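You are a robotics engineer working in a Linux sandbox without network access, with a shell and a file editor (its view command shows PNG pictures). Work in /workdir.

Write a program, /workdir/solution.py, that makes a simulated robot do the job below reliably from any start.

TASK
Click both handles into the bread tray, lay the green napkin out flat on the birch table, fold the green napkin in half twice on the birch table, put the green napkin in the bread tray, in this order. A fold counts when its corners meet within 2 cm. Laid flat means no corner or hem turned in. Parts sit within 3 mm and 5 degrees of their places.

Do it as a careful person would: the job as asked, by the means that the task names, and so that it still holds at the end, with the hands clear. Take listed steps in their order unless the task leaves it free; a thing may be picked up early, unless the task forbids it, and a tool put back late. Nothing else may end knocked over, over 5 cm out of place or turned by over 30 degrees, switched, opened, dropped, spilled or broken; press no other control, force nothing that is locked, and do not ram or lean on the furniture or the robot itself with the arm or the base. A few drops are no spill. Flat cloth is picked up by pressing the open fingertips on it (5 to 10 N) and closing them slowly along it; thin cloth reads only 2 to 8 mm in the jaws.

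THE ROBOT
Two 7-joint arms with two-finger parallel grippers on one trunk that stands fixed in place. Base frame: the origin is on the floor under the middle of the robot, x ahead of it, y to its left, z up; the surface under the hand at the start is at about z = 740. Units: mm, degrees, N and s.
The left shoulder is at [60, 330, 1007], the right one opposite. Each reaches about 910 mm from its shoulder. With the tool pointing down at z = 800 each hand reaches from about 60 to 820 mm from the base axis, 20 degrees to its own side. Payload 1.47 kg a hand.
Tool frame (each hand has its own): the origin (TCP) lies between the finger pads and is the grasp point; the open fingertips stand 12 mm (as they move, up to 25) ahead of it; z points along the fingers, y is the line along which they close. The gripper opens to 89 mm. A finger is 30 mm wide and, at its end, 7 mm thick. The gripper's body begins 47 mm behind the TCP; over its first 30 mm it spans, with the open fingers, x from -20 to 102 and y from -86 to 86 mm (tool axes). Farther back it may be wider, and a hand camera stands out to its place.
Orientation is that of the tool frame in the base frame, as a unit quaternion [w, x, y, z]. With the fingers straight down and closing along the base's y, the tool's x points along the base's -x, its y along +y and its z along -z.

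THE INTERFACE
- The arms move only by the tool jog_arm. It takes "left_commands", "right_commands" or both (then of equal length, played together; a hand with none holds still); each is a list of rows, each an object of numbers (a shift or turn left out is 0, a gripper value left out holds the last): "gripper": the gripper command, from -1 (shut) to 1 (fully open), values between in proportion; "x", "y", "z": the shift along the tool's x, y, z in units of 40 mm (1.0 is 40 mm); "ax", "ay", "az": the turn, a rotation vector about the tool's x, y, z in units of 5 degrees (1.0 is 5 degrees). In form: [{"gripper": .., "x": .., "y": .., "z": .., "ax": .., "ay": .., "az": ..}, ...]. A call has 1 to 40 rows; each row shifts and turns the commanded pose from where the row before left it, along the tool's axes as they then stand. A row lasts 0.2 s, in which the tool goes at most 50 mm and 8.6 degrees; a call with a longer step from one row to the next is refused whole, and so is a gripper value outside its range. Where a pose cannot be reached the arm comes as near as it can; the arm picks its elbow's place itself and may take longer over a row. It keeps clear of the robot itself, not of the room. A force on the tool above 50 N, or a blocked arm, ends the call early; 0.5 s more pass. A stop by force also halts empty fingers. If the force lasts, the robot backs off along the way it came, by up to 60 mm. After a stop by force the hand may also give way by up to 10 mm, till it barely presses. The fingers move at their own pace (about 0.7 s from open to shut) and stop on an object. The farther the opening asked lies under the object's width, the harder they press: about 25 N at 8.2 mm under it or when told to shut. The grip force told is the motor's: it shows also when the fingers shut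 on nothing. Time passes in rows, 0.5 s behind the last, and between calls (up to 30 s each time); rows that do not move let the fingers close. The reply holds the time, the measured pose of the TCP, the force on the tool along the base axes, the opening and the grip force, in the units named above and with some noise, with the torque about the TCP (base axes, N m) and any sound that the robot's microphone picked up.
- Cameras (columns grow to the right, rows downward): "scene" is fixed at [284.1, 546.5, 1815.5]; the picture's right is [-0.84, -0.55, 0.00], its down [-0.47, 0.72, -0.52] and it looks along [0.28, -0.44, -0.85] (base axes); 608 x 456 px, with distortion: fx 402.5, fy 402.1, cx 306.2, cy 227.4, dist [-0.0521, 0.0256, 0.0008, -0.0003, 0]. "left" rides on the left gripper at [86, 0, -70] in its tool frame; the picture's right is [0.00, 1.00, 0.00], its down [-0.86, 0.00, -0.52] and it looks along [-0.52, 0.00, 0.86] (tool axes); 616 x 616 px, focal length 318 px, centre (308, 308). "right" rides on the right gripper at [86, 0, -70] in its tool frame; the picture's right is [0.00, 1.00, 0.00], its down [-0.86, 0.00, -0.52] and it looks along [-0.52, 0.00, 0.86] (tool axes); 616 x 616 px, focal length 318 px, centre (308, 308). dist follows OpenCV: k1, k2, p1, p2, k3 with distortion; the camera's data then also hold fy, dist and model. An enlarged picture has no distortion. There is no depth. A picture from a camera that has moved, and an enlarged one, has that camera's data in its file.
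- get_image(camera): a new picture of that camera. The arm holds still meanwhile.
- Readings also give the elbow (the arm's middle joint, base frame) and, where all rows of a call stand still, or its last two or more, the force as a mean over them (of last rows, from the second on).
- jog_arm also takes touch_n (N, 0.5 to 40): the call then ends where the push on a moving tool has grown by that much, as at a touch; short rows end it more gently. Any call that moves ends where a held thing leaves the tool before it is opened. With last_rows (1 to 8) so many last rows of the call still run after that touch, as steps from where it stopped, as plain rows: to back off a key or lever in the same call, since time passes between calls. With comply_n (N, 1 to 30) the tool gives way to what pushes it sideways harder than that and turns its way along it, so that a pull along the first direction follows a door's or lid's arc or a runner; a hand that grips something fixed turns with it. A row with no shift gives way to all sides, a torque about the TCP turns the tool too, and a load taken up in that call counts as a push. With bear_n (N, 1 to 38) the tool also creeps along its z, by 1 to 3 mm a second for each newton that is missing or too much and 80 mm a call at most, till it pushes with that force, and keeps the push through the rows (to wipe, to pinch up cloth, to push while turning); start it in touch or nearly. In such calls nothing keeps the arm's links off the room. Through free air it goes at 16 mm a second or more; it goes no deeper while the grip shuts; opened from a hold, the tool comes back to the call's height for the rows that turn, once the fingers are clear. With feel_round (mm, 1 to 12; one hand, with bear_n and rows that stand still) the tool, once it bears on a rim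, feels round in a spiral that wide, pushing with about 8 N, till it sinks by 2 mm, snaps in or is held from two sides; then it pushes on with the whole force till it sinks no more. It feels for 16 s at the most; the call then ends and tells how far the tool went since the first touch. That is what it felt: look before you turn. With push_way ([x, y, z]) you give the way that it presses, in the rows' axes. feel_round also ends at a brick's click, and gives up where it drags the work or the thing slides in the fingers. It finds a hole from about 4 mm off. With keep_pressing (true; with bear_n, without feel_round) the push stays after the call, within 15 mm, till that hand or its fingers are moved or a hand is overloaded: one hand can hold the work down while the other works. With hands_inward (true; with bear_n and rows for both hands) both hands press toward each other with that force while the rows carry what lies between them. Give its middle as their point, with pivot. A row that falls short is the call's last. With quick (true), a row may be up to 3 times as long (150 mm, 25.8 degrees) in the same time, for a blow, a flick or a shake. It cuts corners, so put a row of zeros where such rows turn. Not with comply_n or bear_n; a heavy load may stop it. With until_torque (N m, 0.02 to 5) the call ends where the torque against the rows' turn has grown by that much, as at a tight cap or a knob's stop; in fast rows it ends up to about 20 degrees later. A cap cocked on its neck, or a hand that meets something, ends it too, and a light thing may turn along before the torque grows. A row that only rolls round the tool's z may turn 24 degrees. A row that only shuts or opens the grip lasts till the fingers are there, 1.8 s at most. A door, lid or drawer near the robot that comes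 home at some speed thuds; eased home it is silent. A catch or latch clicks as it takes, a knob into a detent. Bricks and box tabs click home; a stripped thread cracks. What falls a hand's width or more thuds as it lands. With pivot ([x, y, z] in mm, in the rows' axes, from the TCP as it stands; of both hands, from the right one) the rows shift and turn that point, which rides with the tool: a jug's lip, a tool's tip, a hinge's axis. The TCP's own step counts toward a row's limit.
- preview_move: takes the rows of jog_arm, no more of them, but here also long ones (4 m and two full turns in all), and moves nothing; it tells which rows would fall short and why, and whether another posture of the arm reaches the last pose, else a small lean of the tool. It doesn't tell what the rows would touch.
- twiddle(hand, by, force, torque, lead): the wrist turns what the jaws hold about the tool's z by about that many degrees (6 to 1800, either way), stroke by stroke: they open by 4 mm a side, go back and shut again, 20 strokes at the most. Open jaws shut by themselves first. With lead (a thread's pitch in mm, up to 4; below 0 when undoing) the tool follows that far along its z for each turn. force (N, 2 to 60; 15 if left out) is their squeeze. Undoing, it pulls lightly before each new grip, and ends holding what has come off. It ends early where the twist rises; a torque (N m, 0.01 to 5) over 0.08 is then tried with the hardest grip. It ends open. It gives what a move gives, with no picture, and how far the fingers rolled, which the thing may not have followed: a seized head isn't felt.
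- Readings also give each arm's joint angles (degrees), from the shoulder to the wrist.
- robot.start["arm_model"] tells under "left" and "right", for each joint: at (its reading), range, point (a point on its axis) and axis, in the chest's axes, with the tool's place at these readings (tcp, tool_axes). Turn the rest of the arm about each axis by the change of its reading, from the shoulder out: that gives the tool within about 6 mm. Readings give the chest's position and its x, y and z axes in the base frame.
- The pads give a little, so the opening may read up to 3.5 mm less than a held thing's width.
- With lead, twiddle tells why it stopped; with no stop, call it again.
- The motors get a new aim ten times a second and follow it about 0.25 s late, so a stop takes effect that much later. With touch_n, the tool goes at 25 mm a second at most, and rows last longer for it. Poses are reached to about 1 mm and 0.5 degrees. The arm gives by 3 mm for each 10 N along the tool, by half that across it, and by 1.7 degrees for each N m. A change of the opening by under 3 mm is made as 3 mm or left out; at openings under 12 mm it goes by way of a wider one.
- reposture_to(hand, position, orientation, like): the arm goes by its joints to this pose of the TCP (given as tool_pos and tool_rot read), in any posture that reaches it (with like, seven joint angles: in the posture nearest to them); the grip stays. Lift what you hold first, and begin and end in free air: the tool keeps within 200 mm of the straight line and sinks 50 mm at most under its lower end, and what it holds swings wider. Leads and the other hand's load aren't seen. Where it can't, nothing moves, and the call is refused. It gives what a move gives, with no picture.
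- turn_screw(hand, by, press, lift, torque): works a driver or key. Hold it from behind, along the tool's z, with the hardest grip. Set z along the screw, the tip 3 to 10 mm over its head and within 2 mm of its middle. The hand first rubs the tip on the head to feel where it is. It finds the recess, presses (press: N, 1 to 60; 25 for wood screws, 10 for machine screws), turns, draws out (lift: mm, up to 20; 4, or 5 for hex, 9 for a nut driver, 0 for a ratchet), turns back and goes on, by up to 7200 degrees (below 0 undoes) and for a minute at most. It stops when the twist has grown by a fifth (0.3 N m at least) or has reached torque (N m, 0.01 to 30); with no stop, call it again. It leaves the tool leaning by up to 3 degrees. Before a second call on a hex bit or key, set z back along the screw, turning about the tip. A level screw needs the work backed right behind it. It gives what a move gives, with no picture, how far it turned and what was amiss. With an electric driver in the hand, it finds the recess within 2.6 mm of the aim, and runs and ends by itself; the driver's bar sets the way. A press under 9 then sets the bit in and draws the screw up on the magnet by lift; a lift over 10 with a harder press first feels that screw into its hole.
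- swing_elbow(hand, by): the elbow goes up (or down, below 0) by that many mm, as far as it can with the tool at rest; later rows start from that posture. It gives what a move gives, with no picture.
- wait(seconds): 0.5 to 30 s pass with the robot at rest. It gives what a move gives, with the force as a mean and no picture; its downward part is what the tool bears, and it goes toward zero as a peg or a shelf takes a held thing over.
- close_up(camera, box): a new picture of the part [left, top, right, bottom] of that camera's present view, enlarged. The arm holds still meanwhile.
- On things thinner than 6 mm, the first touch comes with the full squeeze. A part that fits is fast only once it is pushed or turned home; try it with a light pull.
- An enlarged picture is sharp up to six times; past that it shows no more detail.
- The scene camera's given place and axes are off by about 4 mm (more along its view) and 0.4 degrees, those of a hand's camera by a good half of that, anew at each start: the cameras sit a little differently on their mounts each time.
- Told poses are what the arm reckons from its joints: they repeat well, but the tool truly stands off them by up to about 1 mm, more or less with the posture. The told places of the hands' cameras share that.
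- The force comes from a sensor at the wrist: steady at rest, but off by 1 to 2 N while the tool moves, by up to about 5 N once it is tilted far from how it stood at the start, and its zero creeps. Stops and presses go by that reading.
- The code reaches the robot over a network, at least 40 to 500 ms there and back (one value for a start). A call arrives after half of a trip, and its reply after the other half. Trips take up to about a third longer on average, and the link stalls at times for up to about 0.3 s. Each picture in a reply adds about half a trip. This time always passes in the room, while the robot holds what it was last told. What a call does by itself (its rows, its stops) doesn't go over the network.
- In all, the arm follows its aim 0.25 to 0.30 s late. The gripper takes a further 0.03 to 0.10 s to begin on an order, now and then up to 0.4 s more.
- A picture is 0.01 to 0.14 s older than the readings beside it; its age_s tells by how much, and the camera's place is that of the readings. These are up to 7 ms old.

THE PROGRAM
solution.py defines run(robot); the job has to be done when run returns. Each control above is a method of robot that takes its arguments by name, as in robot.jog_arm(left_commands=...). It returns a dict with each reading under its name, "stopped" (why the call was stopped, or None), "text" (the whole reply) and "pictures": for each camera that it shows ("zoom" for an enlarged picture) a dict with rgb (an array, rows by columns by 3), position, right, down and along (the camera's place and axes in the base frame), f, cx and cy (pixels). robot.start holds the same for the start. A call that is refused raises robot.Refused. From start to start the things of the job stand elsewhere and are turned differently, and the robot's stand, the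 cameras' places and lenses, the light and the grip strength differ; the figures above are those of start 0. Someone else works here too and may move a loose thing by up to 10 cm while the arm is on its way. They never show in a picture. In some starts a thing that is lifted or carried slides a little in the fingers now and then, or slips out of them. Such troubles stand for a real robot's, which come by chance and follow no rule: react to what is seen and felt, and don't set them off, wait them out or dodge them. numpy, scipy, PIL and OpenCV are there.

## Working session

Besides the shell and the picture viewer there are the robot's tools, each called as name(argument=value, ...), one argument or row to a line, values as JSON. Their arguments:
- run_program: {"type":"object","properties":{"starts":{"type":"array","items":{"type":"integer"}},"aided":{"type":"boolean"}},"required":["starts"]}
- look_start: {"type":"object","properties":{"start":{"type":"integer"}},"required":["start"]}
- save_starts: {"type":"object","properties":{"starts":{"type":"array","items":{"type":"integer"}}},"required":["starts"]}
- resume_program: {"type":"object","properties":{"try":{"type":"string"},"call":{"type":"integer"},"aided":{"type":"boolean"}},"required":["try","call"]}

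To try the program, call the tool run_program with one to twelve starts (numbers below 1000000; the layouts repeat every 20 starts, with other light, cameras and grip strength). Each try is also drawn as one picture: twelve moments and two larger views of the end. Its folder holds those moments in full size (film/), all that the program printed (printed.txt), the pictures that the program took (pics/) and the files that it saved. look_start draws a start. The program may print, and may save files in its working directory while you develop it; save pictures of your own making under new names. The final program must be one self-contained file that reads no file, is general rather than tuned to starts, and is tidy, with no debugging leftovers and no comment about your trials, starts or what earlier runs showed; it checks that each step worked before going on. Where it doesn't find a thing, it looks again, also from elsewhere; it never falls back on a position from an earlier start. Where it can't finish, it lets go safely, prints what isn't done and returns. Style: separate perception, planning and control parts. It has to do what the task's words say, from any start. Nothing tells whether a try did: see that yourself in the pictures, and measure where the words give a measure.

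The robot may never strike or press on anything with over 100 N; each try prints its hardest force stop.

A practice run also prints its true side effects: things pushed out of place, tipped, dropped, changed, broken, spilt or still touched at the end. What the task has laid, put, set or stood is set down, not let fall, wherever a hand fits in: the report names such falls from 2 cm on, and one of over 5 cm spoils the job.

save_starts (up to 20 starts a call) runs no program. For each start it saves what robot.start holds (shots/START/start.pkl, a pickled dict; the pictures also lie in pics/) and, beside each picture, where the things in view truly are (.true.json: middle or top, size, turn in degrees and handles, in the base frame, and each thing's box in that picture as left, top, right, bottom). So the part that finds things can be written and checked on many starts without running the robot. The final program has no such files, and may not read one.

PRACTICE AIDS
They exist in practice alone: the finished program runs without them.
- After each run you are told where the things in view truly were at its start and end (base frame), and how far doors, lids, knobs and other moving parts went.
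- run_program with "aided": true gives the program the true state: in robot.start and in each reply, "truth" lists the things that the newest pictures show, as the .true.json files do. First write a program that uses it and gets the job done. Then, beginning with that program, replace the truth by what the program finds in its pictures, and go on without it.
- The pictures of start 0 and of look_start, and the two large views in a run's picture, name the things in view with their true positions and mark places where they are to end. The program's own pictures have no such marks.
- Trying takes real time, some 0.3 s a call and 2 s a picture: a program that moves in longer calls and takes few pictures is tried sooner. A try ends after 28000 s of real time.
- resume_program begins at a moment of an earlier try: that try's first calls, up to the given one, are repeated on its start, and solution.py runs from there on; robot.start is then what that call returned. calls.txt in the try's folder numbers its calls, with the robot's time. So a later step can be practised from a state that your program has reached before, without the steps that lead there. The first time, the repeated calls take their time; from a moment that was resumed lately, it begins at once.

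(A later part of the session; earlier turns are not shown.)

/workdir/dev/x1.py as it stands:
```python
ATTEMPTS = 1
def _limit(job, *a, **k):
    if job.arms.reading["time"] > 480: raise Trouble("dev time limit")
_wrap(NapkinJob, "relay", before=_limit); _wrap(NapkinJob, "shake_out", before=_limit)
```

```bash
cd /workdir && for s in 8 14; do echo == $s; sed -n '/^! flat/,/^! fold2/p' runs/067_start$s/log.txt | grep -v "^c[0-9]\|^q \|^> pinched" | sed 's/, /,/g; s/jog_arm//; s/^> corner.* true/ T/; s/M\[[^]]*\]//g' | cut -c1-170 | tr -s ' ' | tail -n +4; done | head -64
```

```text
== 8
 T [[631,-69,742],[284,-66,757],[282,281,741],[631,282,748]]
 #157 t=377.2 | l [618.7,269.2,769.3,180.1,0.0,-1.4] F[0.2,0.3,0.6] g39.6/0 | r [291.5,270.9,768.9,359.9,0.1,-0.9] F[-0.2,0.5,0.1] g40.4/0
 #158 t=385.8 {'bear_n': 11.0} | l [622.2,256.2,765.1,180.3,0.4,-3.1] F[0.1,1.2,10.9] g8.8/0 | r [292.0,259.6,765.8,360.1,0.1,-2.3] F[-1.4,-2.1,11.2] g8.1/1
 #159 t=387.3 | l [622.1,256.3,765.1,180.3,0.4,-3.1] F[2.0,0.8,7.0] g8.8/0 | r [292.0,259.2,765.8,360.1,0.1,-2.3] F[-0.6,-0.1,6.9] g7.5/0
 #160 t=393.2 | l [621.1,255.7,765.0,180.2,0.5,-3.0] F[1.3,0.0,5.9] g2.0/12 | r [292.4,258.4,765.6,360.0,0.0,-2.6] F[-0.5,-1.4,7.0] g2.0/19
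 #161 t=395.8 | l [621.0,255.5,765.3,180.2,0.5,-3.0] F[0.4,-0.0,1.1] g2.0/25
 #162 t=397.7 | l [618.9,194.9,832.4,180.3,-0.5,0.1] F[0.3,0.2,0.3] g2.0/26 | r [291.8,195.0,832.7,360.2,0.0,-0.2] F[-0.5,0.2,-0.3] g2.0/20
 #165 t=402.4 | l [620.0,-5.6,816.9,180.3,-0.1,-0.0] F[0.4,-0.6,0.4] g2.0/26 | r [292.2,-8.0,817.5,360.6,-0.0,0.1] F[-0.3,0.2,-0.1] g2.0/20
 T [[632,-67,742],[286,-62,757],[282,-8,793],[632,-5,792]]
 T [[632,-67,742],[286,-62,757],[282,-7,793],[632,-5,792]]
 #168 t=405.5 | l [623.3,-31.6,786.8,180.3,-0.1,-0.0] F[0.0,0.2,0.0] g2.0/26 | r [295.2,-31.8,786.4,360.1,-0.1,0.1] F[-0.3,0.3,0.1] g2.0/19
 #169 t=407.8 | l [623.3,-53.0,785.2,180.3,0.0,-0.1] F[0.3,0.0,0.3] g45.6/0 | r [296.1,-53.7,785.1,360.2,-0.0,0.2] F[-0.1,0.2,0.4] g46.0/0
 #170 t=409.4 | l [622.9,-67.6,813.8,180.3,0.0,-0.1] F[-0.2,-0.2,-0.1] g45.6/0 | r [296.5,-66.9,814.5,360.2,-0.0,0.2] F[0.1,0.3,0.4] g46.0/0
 #171 t=412.2 | l [624.0,-7.3,771.3,180.2,0.1,-3.8] F[-0.3,-0.2,0.7] g3.2/0 | r [294.7,-8.0,770.2,360.0,0.0,-3.8] F[0.1,0.1,0.2] g2.0/0
 #172 t=414.5 {'bear_n': 5} | l [624.7,-7.9,766.2,180.2,0.4,-3.8] F[-0.3,0.4,3.4] g3.2/0 | r [294.8,-7.5,766.4,360.1,0.1,-3.7] F[-0.5,-0.1,4.1] g2.0/0
 #173 t=416.2 | l [624.0,-12.0,766.8,180.2,0.6,-3.9] F[0.1,-0.5,4.6] g8.1/0 | r [295.3,-11.0,767.1,360.0,0.2,-3.6] F[-0.3,-0.3,3.6] g8.5/0
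 #174 t=420.6 {'bear_n': 6} | l [624.1,-47.9,757.1,180.1,0.2,-0.3] F[0.3,-0.2,3.3] g80.0/0 | r [294.1,-48.2,758.2,360.1,0.2,-0.5] F[-0.2,0.2,1.2] g79.6/0
 #175 t=422.8 | l [623.9,-47.6,844.0,180.2,0.1,-0.5] F[0.0,-0.3,0.5] g79.6/0 | r [294.8,-48.5,848.4,360.0,0.0,-0.7] F[-0.1,0.3,0.0] g79.6/0
 #176 t=428.9 | l [407.0,60.0,1133.2,142.0,11.8,-9.4] F[0.4,-0.3,0.7] g88.4/0 | r [380.0,-330.0,1019.9,190.0,0.1,-0.2] F[0.0,0.0,0.2] g79.6/0
! fold1 True t=428 [[4,-2,1]] [[1,15,18]]
 #181 t=437.4 | l [288.2,70.5,808.6,271.6,2.0,0.3] F[0.0,-0.3,0.9] g40.4/0 | r [292.7,-80.0,808.8,91.8,1.5,0.1] F[0.1,0.4,0.0] g39.6/0
 T [[636,-75,741],[286,-84,755],[290,-86,756],[637,-60,759]]
 T [[636,-75,741],[286,-84,755],[290,-86,756],[637,-60,759]]
 #184 t=440.5 | l [289.0,75.2,768.1,271.6,1.9,-0.2] F[0.1,0.3,0.5] g40.4/0 | r [293.3,-77.2,768.4,91.7,2.1,0.0] F[-0.3,0.4,0.3] g39.6/0
 #185 t=444.2 {'bear_n': 11.0} | l [301.5,75.4,766.5,271.9,5.3,0.1] F[-2.8,1.4,6.3] g11.2/8 | r [305.4,-77.2,767.3,91.7,6.0,0.4] F[-2.6,-0.4,6.4] g8.1/1
 #186 t=445.8 | l [301.6,75.2,768.1,271.9,5.3,0.1] F[0.0,0.3,0.7] g11.2/9 | r [305.4,-77.3,769.3,91.8,6.0,0.4] F[-0.2,0.3,0.3] g8.1/0
 #187 t=447.7 | l [301.5,75.2,768.2,271.9,5.5,0.1] F[0.0,0.2,0.7] g8.5/28 | r [306.6,-76.7,771.5,91.6,6.3,0.4] F[-0.2,-0.8,5.3] g3.6/22
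 #188 t=449.6 | l [364.0,77.8,838.5,271.9,0.1,-0.2] F[0.1,-0.2,0.6] g8.8/28 | r [368.4,-74.4,835.4,91.8,-0.5,-0.2] F[-0.1,0.3,0.1] g2.0/17
 #191 t=454.3 | l [566.7,84.9,817.0,272.3,-0.3,-0.0] F[-0.1,0.0,0.6] g8.8/28 | r [574.0,-65.2,818.5,92.3,-0.0,0.2] F[0.0,0.4,0.3] g2.0/18
 T [[635,-75,741],[574,-74,811],[575,-76,817],[637,-62,759]]
 T [[635,-75,741],[574,-74,812],[575,-75,817],[637,-62,759]]
 #194 t=457.4 | l [597.1,85.7,786.8,271.6,0.3,0.3] F[0.0,-0.4,0.9] g8.8/28 | r [600.9,-65.9,786.3,91.8,-0.1,0.1] F[-0.3,0.5,0.5] g2.0/17
 #195 t=459.8 | l [618.5,86.8,785.4,271.6,0.1,0.2] F[-0.1,0.3,1.0] g45.6/0 | r [622.8,-65.0,785.5,91.9,0.2,0.0] F[-0.0,0.2,0.0] g45.6/0
 #196 t=461.3 | l [632.9,87.2,815.1,271.6,0.1,0.2] F[0.0,0.1,0.9] g45.6/0 | r [636.9,-64.8,814.6,91.9,0.3,0.0] F[0.0,0.3,0.2] g45.6/0
 #197 t=464.0 | l [572.6,84.7,770.6,271.7,3.6,0.1] F[0.4,0.5,1.0] g3.2/0 | r [576.2,-66.1,771.3,91.4,3.5,-0.2] F[-0.1,0.5,0.1] g3.6/0
 #198 t=466.4 {'bear_n': 5} | l [573.7,84.4,766.7,271.7,3.9,0.1] F[-0.2,0.9,3.1] g3.2/0 | r [577.1,-65.8,768.0,91.4,3.7,-0.1] F[-0.6,0.2,3.8] g3.2/0
 #199 t=468.1 | l [577.5,84.5,767.3,271.7,4.1,-0.1] F[0.2,0.2,4.0] g8.5/0 | r [581.3,-65.9,768.5,91.3,3.5,0.1] F[-0.0,0.1,4.0] g8.8/0
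 #200 t=472.4 {'bear_n': 6} | l [613.3,85.8,758.0,271.8,0.7,-0.3] F[0.0,0.0,2.6] g79.6/1 | r [617.1,-65.2,759.1,91.1,0.3,0.2] F[0.0,0.7,2.8] g79.6/0
 #201 t=473.8 | l [611.9,85.8,846.6,271.8,0.7,-0.2] F[-0.3,0.5,0.6] g79.6/0 | r [615.8,-64.6,846.7,91.2,0.2,0.2] F[-0.6,0.7,-0.2] g79.2/0
 #202 t=478.1 | l [494.1,43.2,991.8,146.2,12.4,-8.1] F[0.2,-0.7,0.8] g88.4/0 | r [380.9,-330.2,1021.8,190.0,0.0,-0.2] F[-0.2,0.4,0.2] g79.2/0
! fold2 True t=478 16 [[8,-2,3],[16,-2,0],[5,-1,1]]
== 14
 T [[636,-69,741],[289,-75,753],[287,280,746],[639,280,741]]
 #165 t=407.3 | l [625.8,270.8,768.5,181.1,0.0,-1.1] F[0.2,-0.4,0.0] g40.0/0 | r [304.9,265.2,769.2,361.3,0.0,-1.0] F[0.2,1.1,0.3] g40.3/0
 #166 t=416.0 {'bear_n': 11.0} | l [629.4,257.6,765.3,181.4,0.7,-2.9] F[0.1,0.5,10.9] g7.5/0 | r [306.0,254.1,763.1,361.4,-0.1,-2.3] F[0.1,-0.6,11.1] g8.7/1
 #167 t=417.4 | l [628.9,257.7,765.4,181.5,0.6,-2.9] F[0.9,0.4,7.0] g7.5/0 | r [306.0,253.4,762.8,361.4,-0.1,-2.3] F[1.1,1.7,6.9] g8.4/0
 #168 t=423.2 | l [628.6,257.0,765.6,181.0,0.5,-2.7] F[0.3,0.0,7.3] g2.0/16 | r [306.1,253.4,762.6,361.4,-0.1,-2.5] F[1.2,0.3,6.8] g2.0/12
 #169 t=425.7 | r [306.0,253.4,762.9,361.4,-0.1,-2.5] F[0.6,0.9,1.2] g2.0/21
 #170 t=427.6 | l [625.8,196.5,831.2,181.0,-0.7,-0.2] F[0.1,-0.5,0.0] g2.0/16 | r [303.7,191.4,831.9,361.1,0.1,-0.2] F[0.6,1.1,0.8] g2.0/22
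 #173 t=431.9 | l [624.4,-2.0,815.9,181.1,0.2,0.6] F[-0.1,-0.5,0.2] g2.0/16 | r [302.1,-7.6,818.1,360.8,-0.2,-0.0] F[0.4,1.0,0.5] g2.0/21
 T [[634,-66,741],[287,-70,752],[289,-7,798],[633,-2,792]]
 T [[634,-66,741],[287,-70,752],[289,-7,798],[633,-2,792]]
 #176 t=434.6 | l [621.1,-27.0,786.1,180.7,-0.0,0.1] F[0.0,-0.4,0.0] g2.0/16 | r [299.7,-32.6,785.8,360.8,-0.3,-0.0] F[0.4,0.9,0.5] g2.0/22
 #177 t=437.0 | l [621.5,-49.1,785.1,180.7,-0.1,0.1] F[0.2,-0.3,-0.1] g45.5/0 | r [300.6,-53.5,784.7,360.9,0.2,-0.2] F[0.4,1.0,0.6] g45.5/0
 #178 t=438.5 | l [621.7,-62.8,813.7,180.7,-0.1,-0.0] F[-0.1,-0.5,-0.4] g45.5/0 | r [300.5,-67.5,814.1,361.0,-0.0,0.2] F[0.2,1.0,0.6] g45.5/0
 #179 t=441.1 | l [620.3,-3.7,771.2,181.1,0.2,-4.0] F[0.1,-0.6,0.0] g3.5/0 | r [299.6,-9.0,770.2,360.7,0.0,-3.8] F[0.4,0.7,0.3] g3.2/0
 #180 t=443.3 {'bear_n': 5} | l [621.8,-4.2,766.8,181.1,0.4,-4.0] F[-0.5,0.1,3.7] g3.2/0 | r [299.4,-9.0,764.9,360.7,0.1,-3.7] F[0.0,0.6,3.3] g2.9/0
 #181 t=445.1 | l [622.3,-7.4,767.1,181.1,0.4,-3.8] F[0.3,-0.6,4.6] g8.7/0 | r [300.3,-12.4,765.1,360.8,0.1,-3.6] F[-0.1,0.9,4.9] g8.4/0
 #182 t=449.8 {'bear_n': 6} | l [622.1,-44.3,757.0,181.1,0.3,-0.5] F[0.6,-0.5,3.5] g80.9/2 | r [300.4,-48.9,755.9,361.0,0.2,-0.8] F[-0.1,0.5,2.7] g80.3/1
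 #183 t=451.1 | l [621.6,-43.8,844.5,181.0,0.2,-0.8] F[0.3,-0.5,0.3] g80.0/0 | r [300.3,-49.3,844.9,360.9,0.0,-0.8] F[-0.2,0.6,0.2] g79.5/0
 #184 t=456.4 | l [411.5,60.7,1132.5,142.6,11.7,-9.1] F[0.3,-0.8,-0.1] g88.7/0 | r [379.4,-331.0,1020.8,190.0,0.3,0.0] F[0.1,0.6,0.3] g79.5/0
! fold1 True t=456 [[-2,2,1]] [[-1,0,11]]
 #189 t=462.8 | l [293.0,84.5,807.4,268.8,1.9,-0.1] F[0.4,-0.8,0.1] g40.0/0 | r [290.7,-61.0,807.3,89.0,1.5,-0.0] F[0.2,0.7,0.5] g39.7/0
```

```bash
cd /workdir && cat dev/sn.py; python3 - <<'EOF'
import cv2,glob,numpy as np
ims=[]
for s in (8,10,11,12,13,14,16,17):
    for f in sorted(glob.glob('runs/067_start%d/s0*_l_f*.png'%s)):
        im=cv2.resize(cv2.imread(f),(310,310),interpolation=cv2.INTER_AREA); cv2.putText(im,'%d %s'%(s,f[-8:-4]),(3,16),0,.55,(0,255,255),1); ims.append(im)
while len(ims)%6: ims.append(ims[0]*0)
cv2.imwrite('tmp/m.png',np.vstack([np.hstack(ims[i:i+6]) for i in range(0,len(ims),6)]))
EOF
```

```text
# sn.py RUNDIR cols size [patterns]
import sys,glob; sys.path.insert(0,'/workdir/dev'); from mont import mont
d='/workdir/runs/'+sys.argv[1]; fs=[]
for p in sys.argv[4:] or ['c0[2-9]','s[0-9]*']: fs+=sorted(glob.glob(f'{d}/{p}.png'))
mont(fs,'/workdir/tmp/m.png',int(sys.argv[2]),int(sys.argv[3]))
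```

View /workdir/tmp/m.png

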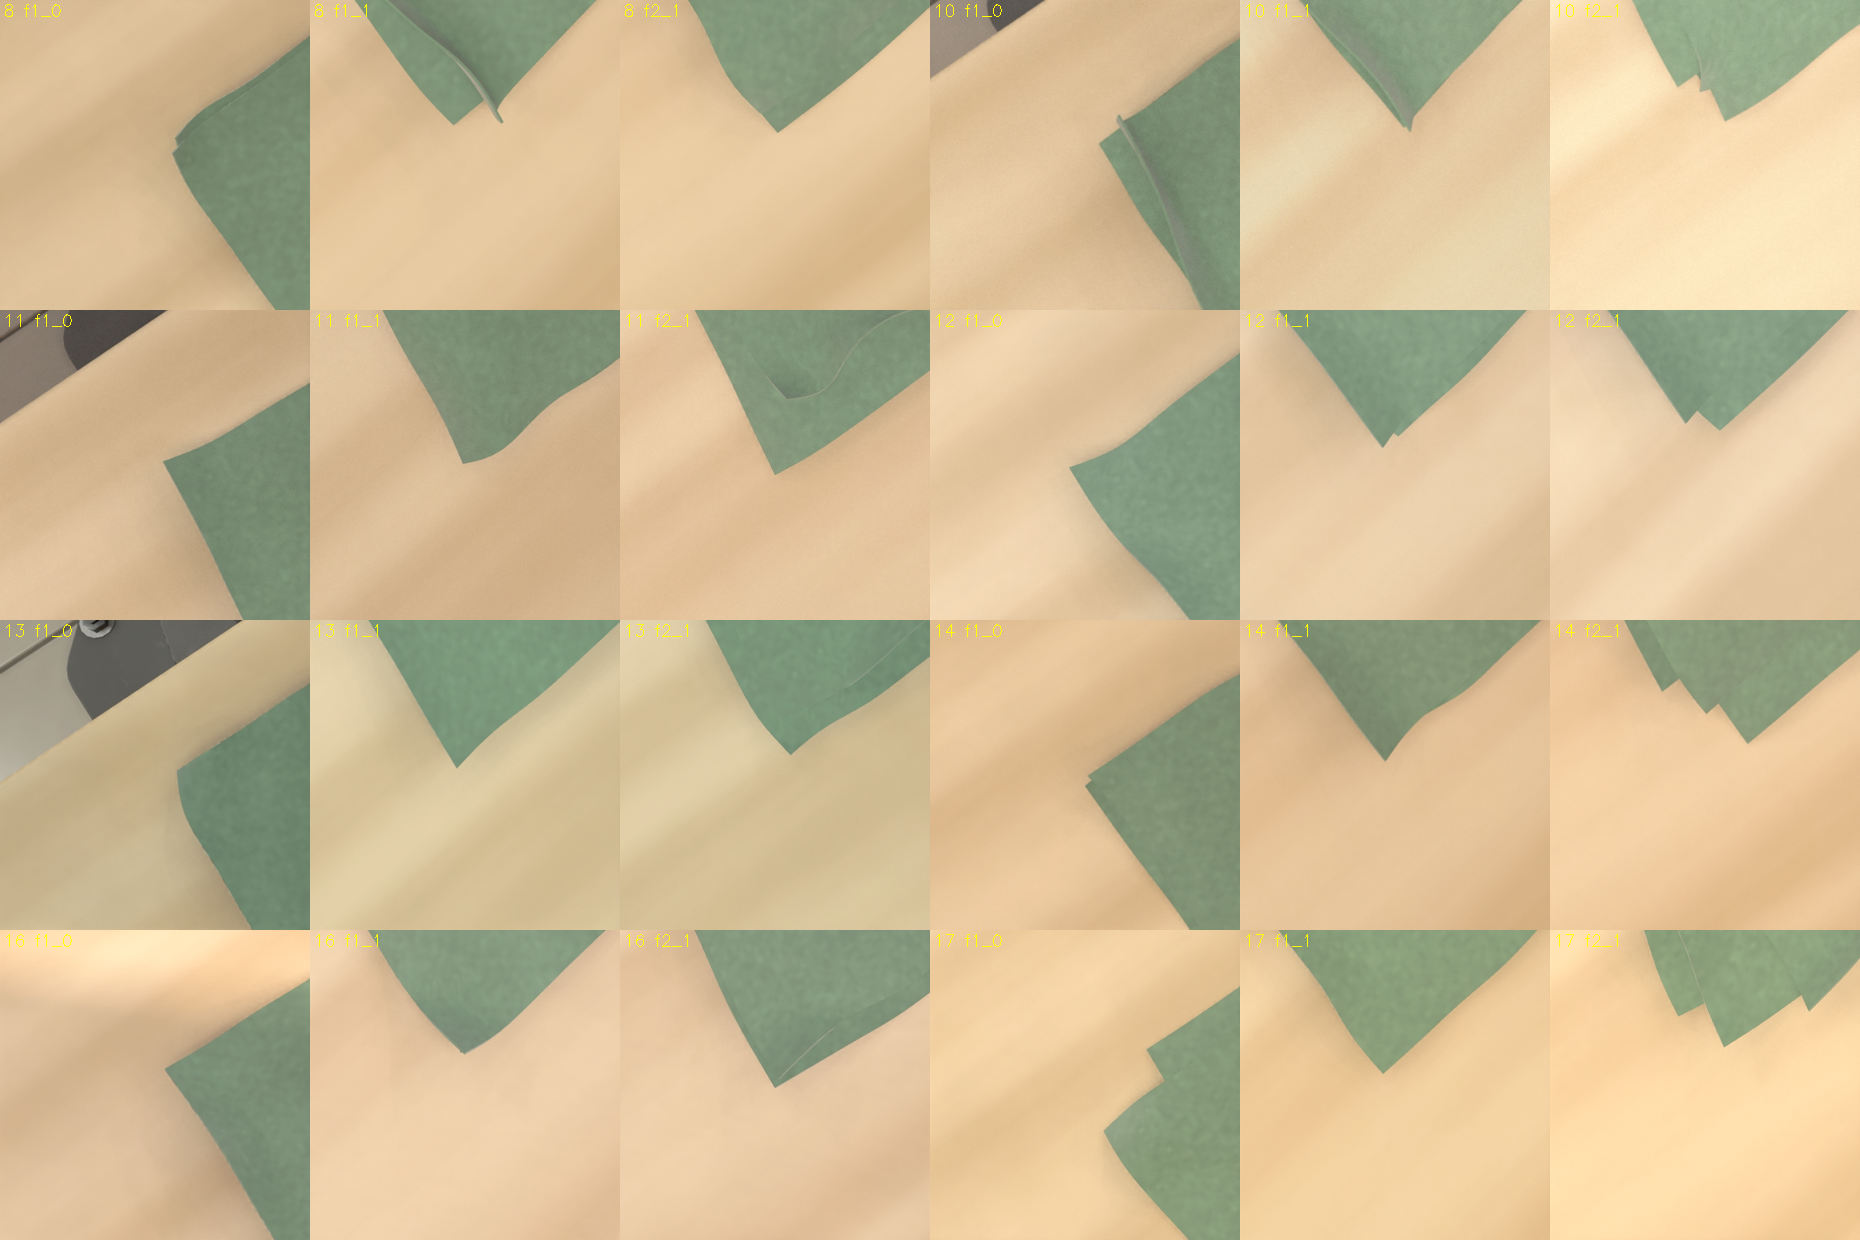

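```bash
cd /workdir; wc -l parts/*.py dev/shim*.py dev/x1.py; cat parts/00_head.py parts/21_plan_cloth.py
```

```text
  105 parts/00_head.py
  152 parts/10_see.py
  231 parts/11_see_parts.py
   94 parts/12_see_cloth.py
   94 parts/20_plan.py
  257 parts/21_plan_cloth.py
  106 parts/30_ctl.py
   97 parts/31_ctl_cloth.py
    4 parts/39_job.py
  261 parts/40_handles.py
  309 parts/50_napkin.py
   78 dev/shim.py
   81 dev/shim2.py
    9 dev/shim3.py
    4 dev/x1.py
 1882 total
"""Fit two handles to a bread tray, then flatten, fold and put away a napkin.

The file has five parts: geometry, perception (pictures to measurements),
planning (measurements to poses), control (poses to motion) and the job.
Lengths are in mm, angles in degrees, all in the robot's base frame.
"""
import math
import re
from dataclasses import dataclass, replace

import cv2
import numpy as np
from scipy import ndimage
from scipy.optimize import least_squares
from scipy.spatial.transform import Rotation

HANDS = ("left", "right")
SHOULDER = {"left": np.array([60., 330., 1007.]), "right": np.array([60., -330., 1007.])}
CAMERA_IN_TOOL = np.array([86., 0., -70.])
FULL_OPENING = 88.9
FINGERTIP = 24.5        # how far the nearly shut fingertips stand ahead of the TCP
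TABLE = 740.

NAPKIN = 350.           # side of the napkin
TRAY_SIZE = (272., 256.)
TRAY_FLOOR, RIM = 748., 772.
SOCKET_OFFSET = 128.5   # from the tray's middle to the holes of an end wall
PEG_SPACING = 80.
COLLAR, PEG_TIP = 41., 59.      # below the axis of a handle's bar
BLOCK_TOP = 766.


class Trouble(Exception):
    """A step that cannot be finished."""


# ---------------------------------------------------------------- geometry
# A pose is [x, y, z, yaw, lean_x, lean_y]. The yaw is not wrapped, so that it
# tells where the wrist is in its range; at 180 the hand camera is on the far
# side. The lean is the fingers' tilt from straight down, as a vector.

def unit(v):
    v = np.asarray(v, float)
    return v / max(np.linalg.norm(v), 1e-9)


def heading(v):
    return math.degrees(math.atan2(v[1], v[0]))


def direction(degrees):
    return np.array([math.cos(math.radians(degrees)), math.sin(math.radians(degrees))])


def left_of(v):
    return np.array([-v[1], v[0]])


def nearest_turn(angle, target, period=360.):
    return angle + period * round((target - angle) / period)


def angle_between(a, b):
    return math.degrees(math.acos(np.clip(unit(a) @ unit(b), -1., 1.)))


def distance(a, b):
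    return float(np.linalg.norm(np.asarray(a, float) - b))


def pose(xy, z, yaw, lean=(0., 0.)):
    return np.array([xy[0], xy[1], z, yaw, lean[0], lean[1]], float)


def lean_matrix(lean):
    return Rotation.from_rotvec([lean[1], -lean[0], 0.], degrees=True).as_matrix()


def tool_axes(p):
    turn = Rotation.from_euler("z", p[3], degrees=True).as_matrix()
    return lean_matrix(p[4:6]) @ turn @ np.diag([-1., 1., -1.])


def pose_of(place, axes, near_yaw):
    """The pose with these tool axes, its yaw as near as can be to a given one."""
    lean = unit(axes[:2, 2]) * angle_between(axes[:, 2], [0, 0, -1])
    yaw = heading(-(lean_matrix(lean).T @ axes)[:, 0])
    return pose(place, place[2], nearest_turn(yaw, near_yaw), lean)


def fit_line(points):
    """Middle, direction (first point to last) and largest miss of a line fit."""
    middle = points.mean(0)
    along = np.linalg.svd(points - middle, full_matrices=False)[2][0]
    if along @ (points[-1] - points[0]) < 0:
        along = -along
    return middle, along, float(np.abs((points - middle) @ left_of(along)).max())


def crossing(p, u, q, v):
    """Where the line through p along u meets the line through q along v."""
    across = u @ left_of(v)
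    return p + u * ((q - p) @ left_of(v)) / across if abs(across) > 1e-3 else (p + q) / 2


WORK = np.array([460., 110.])   # where the middle of the flat napkin belongs
FLAP = 30.                      # how much of an edge is turned up between the pads
CURL = 7.5                      # how much shorter that part stays once it is laid down
LAYER = .78                     # thickness of the cloth under a fingertip
FINGER = 7.                     # thickness of a fingertip
INSET = 13.                     # from a side hem to the middle of the fingers
ROLL = 34.                      # how far the hands lean apart to carry the folded napkin
BULGE = .045                    # the strongest crease within a napkin that lies flat


def finger_reach(opening):
    """How far the fingertips stand ahead of the TCP."""
    return float(np.interp(opening, [5, 20, 40, 60, 75, 89], [24.1, 24.7, 23.6, 20.6, 16.6, 11.8]))


@dataclass
class Pinch:
    """One fingertip stays on the cloth at the anchor while the other slides up to it."""
    anchor: np.ndarray
    out: np.ndarray         # from the anchor toward the sliding finger
    width: float
    near_yaw: float
    step: float = 0.        # how much lower the sliding fingertip stands, beside a stack of layers
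    level: float = TABLE

    @property
    def yaw(self):
        return nearest_turn(heading(self.out) + 90, self.near_yaw, 180)

    def pose(self, opening, height=2.):
        tilt = math.degrees(self.step / (max(opening, 8.) + FINGER))
        p = pose(self.anchor, self.level + height, self.yaw, -tilt * self.out)
        axes = tool_axes(p)
        p[:3] += axes[:, 1] * np.sign(axes[:2, 1] @ self.out) * opening / 2 - axes[:, 2] * finger_reach(opening)
        return p

    def suits(self, hand, tray):
        """Whether the hand gets there, clear of the trunk and of the tray."""
        p = self.pose(self.width)
        return (wrist_distance(hand, p) < REACH + 14 and abs(p[3] - easy_yaw(hand, p)) < 160 and p[0] > 215
                and tray.local(p)[0] > TRAY_SIZE[0] / 2 + 55)


def edge_pinch(tip, hem, side, near_yaw, layers=1, margin=10.):
    """Turns up the cloth's edge beside a corner, from which a hem and a side lead away."""
    inward = left_of(hem) * np.sign(left_of(hem) @ side)
    return Pinch(tip + INSET * hem + FLAP * inward, -inward, FLAP + margin, near_yaw, layers * LAYER)


def tip_pinch(tip, inward, near_yaw, layers=1):
    """Gathers a corner along its middle line."""
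    return Pinch(tip + 36 * inward, -inward, 44., near_yaw, layers * LAYER)


def middle_pinch(cloth, tray):
    """A hand, and its pinch amid the cloth, as far from the tray's walls as can be."""
    places = (cloth.outline[::8, None] + np.linspace(.1, 1, 10)[:, None] * (cloth.middle - cloth.outline[::8, None]))
    place = max(places.reshape(-1, 2), key=lambda xy: min(abs(tray.depth(xy)), 90) + min(cloth.depth(xy), 30) * 2)
    hand = "left" if place[1] > 0 else "right"
    level = TRAY_FLOOR if tray.depth(place) > 0 else TABLE
    return hand, Pinch(place - 28 * direction(0), direction(0), 56., 180., 0., level)


def flap_stroke(foot, way, yaw, raised):
    """Irons a flap flat, from behind the place where it was let go this much over the table."""
    return Pinch(foot - (38 - raised) * way, way, 70. + .7 * raised, yaw, -1.)


def corner_stroke(hand, quad, k):
    """Irons a corner outward, from behind whatever lies turned over on it."""
    inward = unit(sum(quad.hems(k)))
    depth = max(55., 2 * quad.gaps[k] + 30)
    return Pinch(quad.corners[k] + depth * inward, -inward, min(85., depth + 3), easy_yaw(hand, quad.corners[k]))


def abreast(middle, z, spacing, yaws, lean=0.):
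    """Poses of both hands side by side, leaning forward as given and as their reach asks."""
    return {hand: leaned_to_reach(hand, pose((middle[0], middle[1] + side * spacing / 2), z, yaws[hand], (lean, 0.)))
            for hand, side in zip(HANDS, (1, -1))}


def hanging_level(drop):
    return TABLE + FINGERTIP + drop


def stops_inward(drop):
    """The hands' stops (x, y, z, lean) that lay a cloth of this length down beyond them."""
    x, y, top = *WORK, hanging_level(drop) + 24
    return [(x + 230, y, top, 0), (x + 195, y, top - 45, 0), (x - 75, y, 800, 0), (x - 145, y, 771, 0)]


def stops_outward(drop):
    """The stops that lay it down before the hands, once the table's near edge has combed out its lower hem."""
    level, (x, y) = hanging_level(drop) - 55, WORK + [NAPKIN / 2 - FLAP, 0]
    return [(178, y, level + 80, -20), (178, y, level, -20), (300, y, level, -7), (370, y, level, 0),
            (x - 50, y, 800, 0), (x, y, 771, 0)]


def by_hand(legs):
    return {hand: [leg[hand] for leg in legs] for hand in HANDS}


@dataclass
class Pair:
    """Two corners at the ends of one hem, one for each hand."""
    pinches: dict
    turn: float             # brings the hem abreast of the robot
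    hem: str                # "near", "far" or "side"
    score: float


def pair_on(first, second):
    """The pair on the hem that runs anticlockwise between two corners."""
    along = second.tip - first.tip
    beyond = 1. if along @ direction(65) < 0 else -1.
    ends = [(first.tip, first.ahead, first.back), (second.tip, second.back, second.ahead)]
    ends = dict(zip(HANDS, ends if beyond > 0 else ends[::-1]))
    turn = nearest_turn(90 - heading(-beyond * along), 0)
    pinches = {hand: edge_pinch(*ends[hand], yaw - turn) for hand, yaw in zip(HANDS, (90, 270))}
    hem = "side" if abs(turn) > 45 else "near" if beyond > 0 else "far"
    bare = min(first.clean, second.clean) + .3 * max(first.clean, second.clean)
    short = np.clip(NAPKIN - 4 - np.linalg.norm(along), 0, 30)
    return Pair(pinches, turn, hem, bare - short / 45 - abs(turn) / 900 + .25 * (hem == "near"))


def best_pair(cloth, tray, idle):
    """The neighbouring corners that look most like bare ones, or None.

    The more layings in a row have been of no help (idle), the fewer hems come into question."""
    pairs = []
    for first in cloth.corners:
        for second in cloth.corners:
            along, run = second.tip - first.tip, (second.index - first.index) % len(cloth.outline)
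            if (250 < np.linalg.norm(along) < NAPKIN + 15 and run < NAPKIN + 35
                    and max(angle_between(first.ahead, along), angle_between(second.back, -along)) < 35):
                pairs.append(pair_on(first, second))
    pairs = [pair for pair in pairs if pair.hem in ("far", "near", "side")[idle % 3:]
             and all(pinch.suits(hand, tray) for hand, pinch in pair.pinches.items())]
    return max(pairs, key=lambda pair: pair.score, default=None)


def outer_corners(cloth):
    """The corners of a heap, the barest and farthest out first."""
    return sorted(cloth.corners, key=lambda corner: -corner.clean - distance(corner.tip, cloth.middle) / 500)


def trailing_corners(cloth, held):
    """The corners that trail to the right of the place where the cloth is held, the farthest first."""
    corners = [corner for corner in cloth.corners if corner.tip[1] < held[1] - 160]
    return sorted(corners, key=lambda corner: -corner.clean - distance(corner.tip, held) / 60)


def neighbouring_corners(cloth, held):
    """The corners that may be one hem away from the place where the cloth is held."""
    corners = [corner for corner in cloth.corners if 240 < distance(corner.tip, held) < NAPKIN + 10]
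    return sorted(corners, key=lambda corner: -corner.clean - corner.tip[0] / 150)


def corner_pinch(hand, corner, toward=None):
    """A pinch along the hem that leads toward a place, else along the straighter one."""
    hems = [(corner.ahead, corner.back), (corner.back, corner.ahead)]
    if toward is None and corner.run_back > corner.run_ahead:
        hems.reverse()
    if toward is not None and (corner.back - corner.ahead) @ (toward - corner.tip) > 0:
        hems.reverse()
    if corner.clean < .2:
        return tip_pinch(corner.tip, corner.inward, easy_yaw(hand, corner.tip))
    return edge_pinch(corner.tip, *hems[0], easy_yaw(hand, corner.tip))


def reachable_pinch(hand, corners, tray, toward=None):
    """A pinch at the first of these corners that the hand gets to, or None."""
    pinches = (corner_pinch(hand, corner, toward) for corner in corners)
    return next((pinch for pinch in pinches if pinch.suits(hand, tray)), None)


@dataclass
class Fold:
    """For each hand, the number of the corner that it takes and of the one that it lays it on."""
    starts: dict
    ends: dict
    layers: int
    layered: tuple          # the hand whose corner consists of loose layers
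    left_share: float       # the left hand's share of a difference in the two hems' lengths
    size: tuple             # depth and width of the result

    def hems(self, quad):
        """For each hand, the directions from its corner to the other hand's and to its goal."""
        return {hand: tuple(unit(quad.corners[k] - quad.corners[self.starts[hand]])
                            for k in (self.starts[other], self.ends[hand])) for hand, other in (HANDS, HANDS[::-1])}

    def pinch(self, quad, hand, tip, margin):
        hem, side = self.hems(quad)[hand]
        return edge_pinch(tip, hem, side, nearest_turn(heading(hem), easy_yaw(hand, tip)), self.layers, margin)


QUARTER = (NAPKIN / 2 + 2, NAPKIN / 2 + 2)
FOLDS = [Fold({"right": 3, "left": 2}, {"right": 0, "left": 1}, 1, (), .5, (NAPKIN + 2, NAPKIN / 2 + 2)),
         Fold({"right": 0, "left": 3}, {"right": 1, "left": 2}, 2, ("right",), 1., QUARTER)]


def fold_goals(fold, starts, targets, way, flaps):
    """The hands' poses that bring the carried edge onto the one between the targets."""
    hem = unit(targets["right"] - targets["left"])
    way = left_of(hem) * np.sign(left_of(hem) @ way)
    spacing = distance(starts["left"][:2], starts["right"][:2]) - 1
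    spare = distance(targets["left"], targets["right"]) - 2 * INSET - spacing
    left = targets["left"] + (INSET + fold.left_share * spare) * hem
    return {hand: pose(left + along * hem - (flaps[hand] - CURL) * way, TABLE + FINGERTIP + 7,
                       nearest_turn(heading(hem), starts[hand][3], 180))
            for hand, along in zip(HANDS, (0, spacing))}, hem, way


def fold_pose(start, end, share):
    """The hand's pose at a share of its way over a fold: up at 45 degrees, and down again."""
    rise = min(share, 1 - share) * distance(start[:2], end[:2]) + 8 * math.sin(math.pi * share)
    between = start + share * (end - start)
    return pose(between, end[2] + rise, between[3])


def leaning_apart(hand, xy, z, yaw, along):
    """The pose with its fingertips at a place, and its wrist away from the other hand on this line."""
    lean = -ROLL * along if hand == "left" else ROLL * along
    return backed_off(leaned_to_reach(hand, pose(xy, z, yaw, lean), FINGERTIP), FINGERTIP)


def curtain(middle, along, spacing, stops):
    """Both hands' poses with the folded napkin hanging between them, at stops (beyond the middle, z)."""
    return {hand: [leaning_apart(hand, middle + side * spacing / 2 * along - beyond * left_of(along), z,
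                                 nearest_turn(heading(along), yaw, 180), along) for beyond, z in stops]
            for hand, side, yaw in zip(HANDS, (1, -1), (90, 270))}


LIFTING = [(5, 790), (40, 860), (60, 985)]
OVER_TRAY = [(-140, 985)]
INTO_TRAY = [(-140, 902), (-70, 880), (0, 842), (45, 802), (68, 776)]      # the near rim combs the layers straight


def tray_line(tray):
    """The line of the hands over the tray: along it, unless that would bring the left arm behind the right one."""
    return direction(min(heading(tray.along), 84.))


def is_in_place(quad, slack):
    """Whether the whole napkin lies spread where both hands can fold it."""
    skew = nearest_turn(heading(quad.corners[1] - quad.corners[0]), 0)
    return quad.is_rectangle((NAPKIN + 2, NAPKIN + 2), slack) and abs(skew) < 8 and distance(quad.middle, WORK) < 25


def is_well_folded(quad, size):
    return quad.is_rectangle(size, 12.) and quad.gaps.max() < 16 and quad.bulge < BULGE


def lies_in_tray(quad, tray):
    return quad.is_rectangle(QUARTER, 18.) and quad.bulge < 1.5 * BULGE and tray.depth(quad.corners).min() > -5
```

```bash
cd /workdir; cat parts/31_ctl_cloth.py
```

```text
PRESS = 11.             # N on the fingertips in a pinch
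ARM_LAG = 2             # rows by which the arm follows its orders later than the fingers do
JAMMED = 4.8            # a wider gap than this means that a bit of cloth stands crosswise


class ClothHands:
    """Pinches cloth up from a surface and lets it go again."""

    def __init__(self, arms):
        self.arms = arms
        self.jammed = set()     # the hands whose last pinch did not shut at once

    def holds(self, hands=HANDS, tightly=False):
        """Whether the hands have cloth; only jaws that are tightly shut are sure to hold every layer of it."""
        return all(.8 < self.arms.gap(hand) < (JAMMED if tightly else 14) for hand in hands)

    def hover(self, pinches, height):
        routes = {}
        for hand, pinch in pinches.items():
            goal = pinch.pose(pinch.width, height)
            over = pose(goal, max(goal[2], min(self.arms.pose(hand)[2], 900)), goal[3], goal[4:])
            routes[hand] = [leaned_to_reach(hand, over), leaned_to_reach(hand, goal)]
        self.arms.move(routes, opening={hand: pinch.width for hand, pinch in pinches.items()}, rest=1)

    def _slide(self, pinches, openings, **options):
        """Work the jaws through these openings while the anchored fingertips stay in place."""
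        rows = {}
        for hand, pinch in pinches.items():
            path = [pinch.pose(opening) for opening in openings[hand]]
            rows[hand] = rows_along(path + path[-1:] * ARM_LAG, [None] * ARM_LAG + list(openings[hand][1:]))
        self.arms.jog({hand: [{}] * (6 if options else 0) + r for hand, r in rows.items()}, **options)

    def pinch(self, pinches, layered=()):
        """Press the open fingertips down and close them; tells whether each hand has cloth.

        A hand that has to hold loose layers shuts anew above any bit of cloth that has jammed crosswise."""
        arms = self.arms
        goals = {hand: pinch.pose(pinch.width, 5) for hand, pinch in pinches.items()}
        if any(distance(arms.place(hand), p[:3]) > 90 for hand, p in goals.items()):
            self.hover(pinches, 50)
        arms.move({hand: [p + [0, 0, 20, 0, 0, 0], p] for hand, p in goals.items()}, step=16, rest=1)
        if any(distance(arms.place(hand)[:2], p[:2]) > 6 for hand, p in goals.items()):
            return False
        self._slide(pinches, {hand: np.linspace(pinch.width, 9, 7) for hand, pinch in pinches.items()}, bear_n=PRESS)
        arms.move({hand: arms.shifted(hand, z=.27 * arms.force(hand)[2]) for hand in pinches}, rest=2)
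        arms.grip(pinches, [0])
        self.jammed = self.jammed - set(pinches) | {hand for hand in pinches if arms.gap(hand) > JAMMED}
        self._shut_anew([hand for hand in pinches if hand in layered and hand in self.jammed], 7.)
        for _ in range(2):
            self._shut_anew([hand for hand in pinches if arms.squeeze(hand) < 15], 0.)
        return self.holds(pinches) and self.holds([hand for hand in pinches if hand in layered], tightly=True)

    def _shut_anew(self, hands, higher):
        if hands:
            self.arms.jog({hand: [{"gripper": grip_value(self.arms.gap(hand) + 5)}, {"z": -higher / 40}, {},
                                  {"gripper": -1.}] for hand in hands})

    def flap(self, hand):
        """How much of the edge the hand holds: less if a jammed bit has since slid out."""
        return FLAP - 13. * (hand in self.jammed and self.arms.gap(hand) < JAMMED)

    def let_go(self, hands=HANDS, opening=36):
        self.arms.grip(hands, [opening / 3, opening])
        self.rise(hands)

    def withdraw(self, hands=HANDS):
        """Open the leaning hands and draw them back along their fingers."""
        arms = self.arms
        arms.grip(hands, [10, 26])
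        arms.move({hand: [backed_off(arms.pose(hand), 40), backed_off(arms.pose(hand), 60) + [0, 0, 120, 0, 0, 0]]
                   for hand in hands}, step=25)

    def rise(self, hands=HANDS, by=90):
        self.arms.move({hand: leaned_to_reach(hand, self.arms.shifted(hand, z=by)) for hand in hands})

    def iron(self, strokes):
        """Press the shut fingertips down, and slide one of them outward."""
        arms = self.arms
        if any(distance(arms.place(hand), stroke.pose(3)[:3]) > 130 for hand, stroke in strokes.items()):
            self.hover(strokes, 60)
        arms.move({hand: [stroke.pose(3, height) for height in (40, 24, 7)] for hand, stroke in strokes.items()},
                  step=14, opening=3)
        arms.jog({hand: [{}] * 7 for hand in strokes}, bear_n=5)
        self._slide(strokes, dict.fromkeys(strokes, [3., 9.]))
        self._slide(strokes, {hand: np.linspace(9, stroke.width, 10) for hand, stroke in strokes.items()}, bear_n=6)
        self.rise(strokes)

    def lay_flaps(self, way, hands=HANDS, raised=0.):
        """Let go of upright flaps, tip them over if they are raised, and stroke them flat in this direction."""
        arms = self.arms
        feet = {hand: Pinch(arms.place(hand)[:2], way, 32. + raised, arms.pose(hand)[3]) for hand in hands}
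        self._slide(feet, {hand: np.linspace(3, foot.width, 4) for hand, foot in feet.items()})
        arms.move({hand: [arms.shifted(hand, *raised * way), arms.shifted(hand, *raised * way, 36 - raised / 2)]
                   for hand in hands}, step=20)
        self.iron({hand: flap_stroke(foot.anchor, way, foot.yaw, raised) for hand, foot in feet.items()})
```

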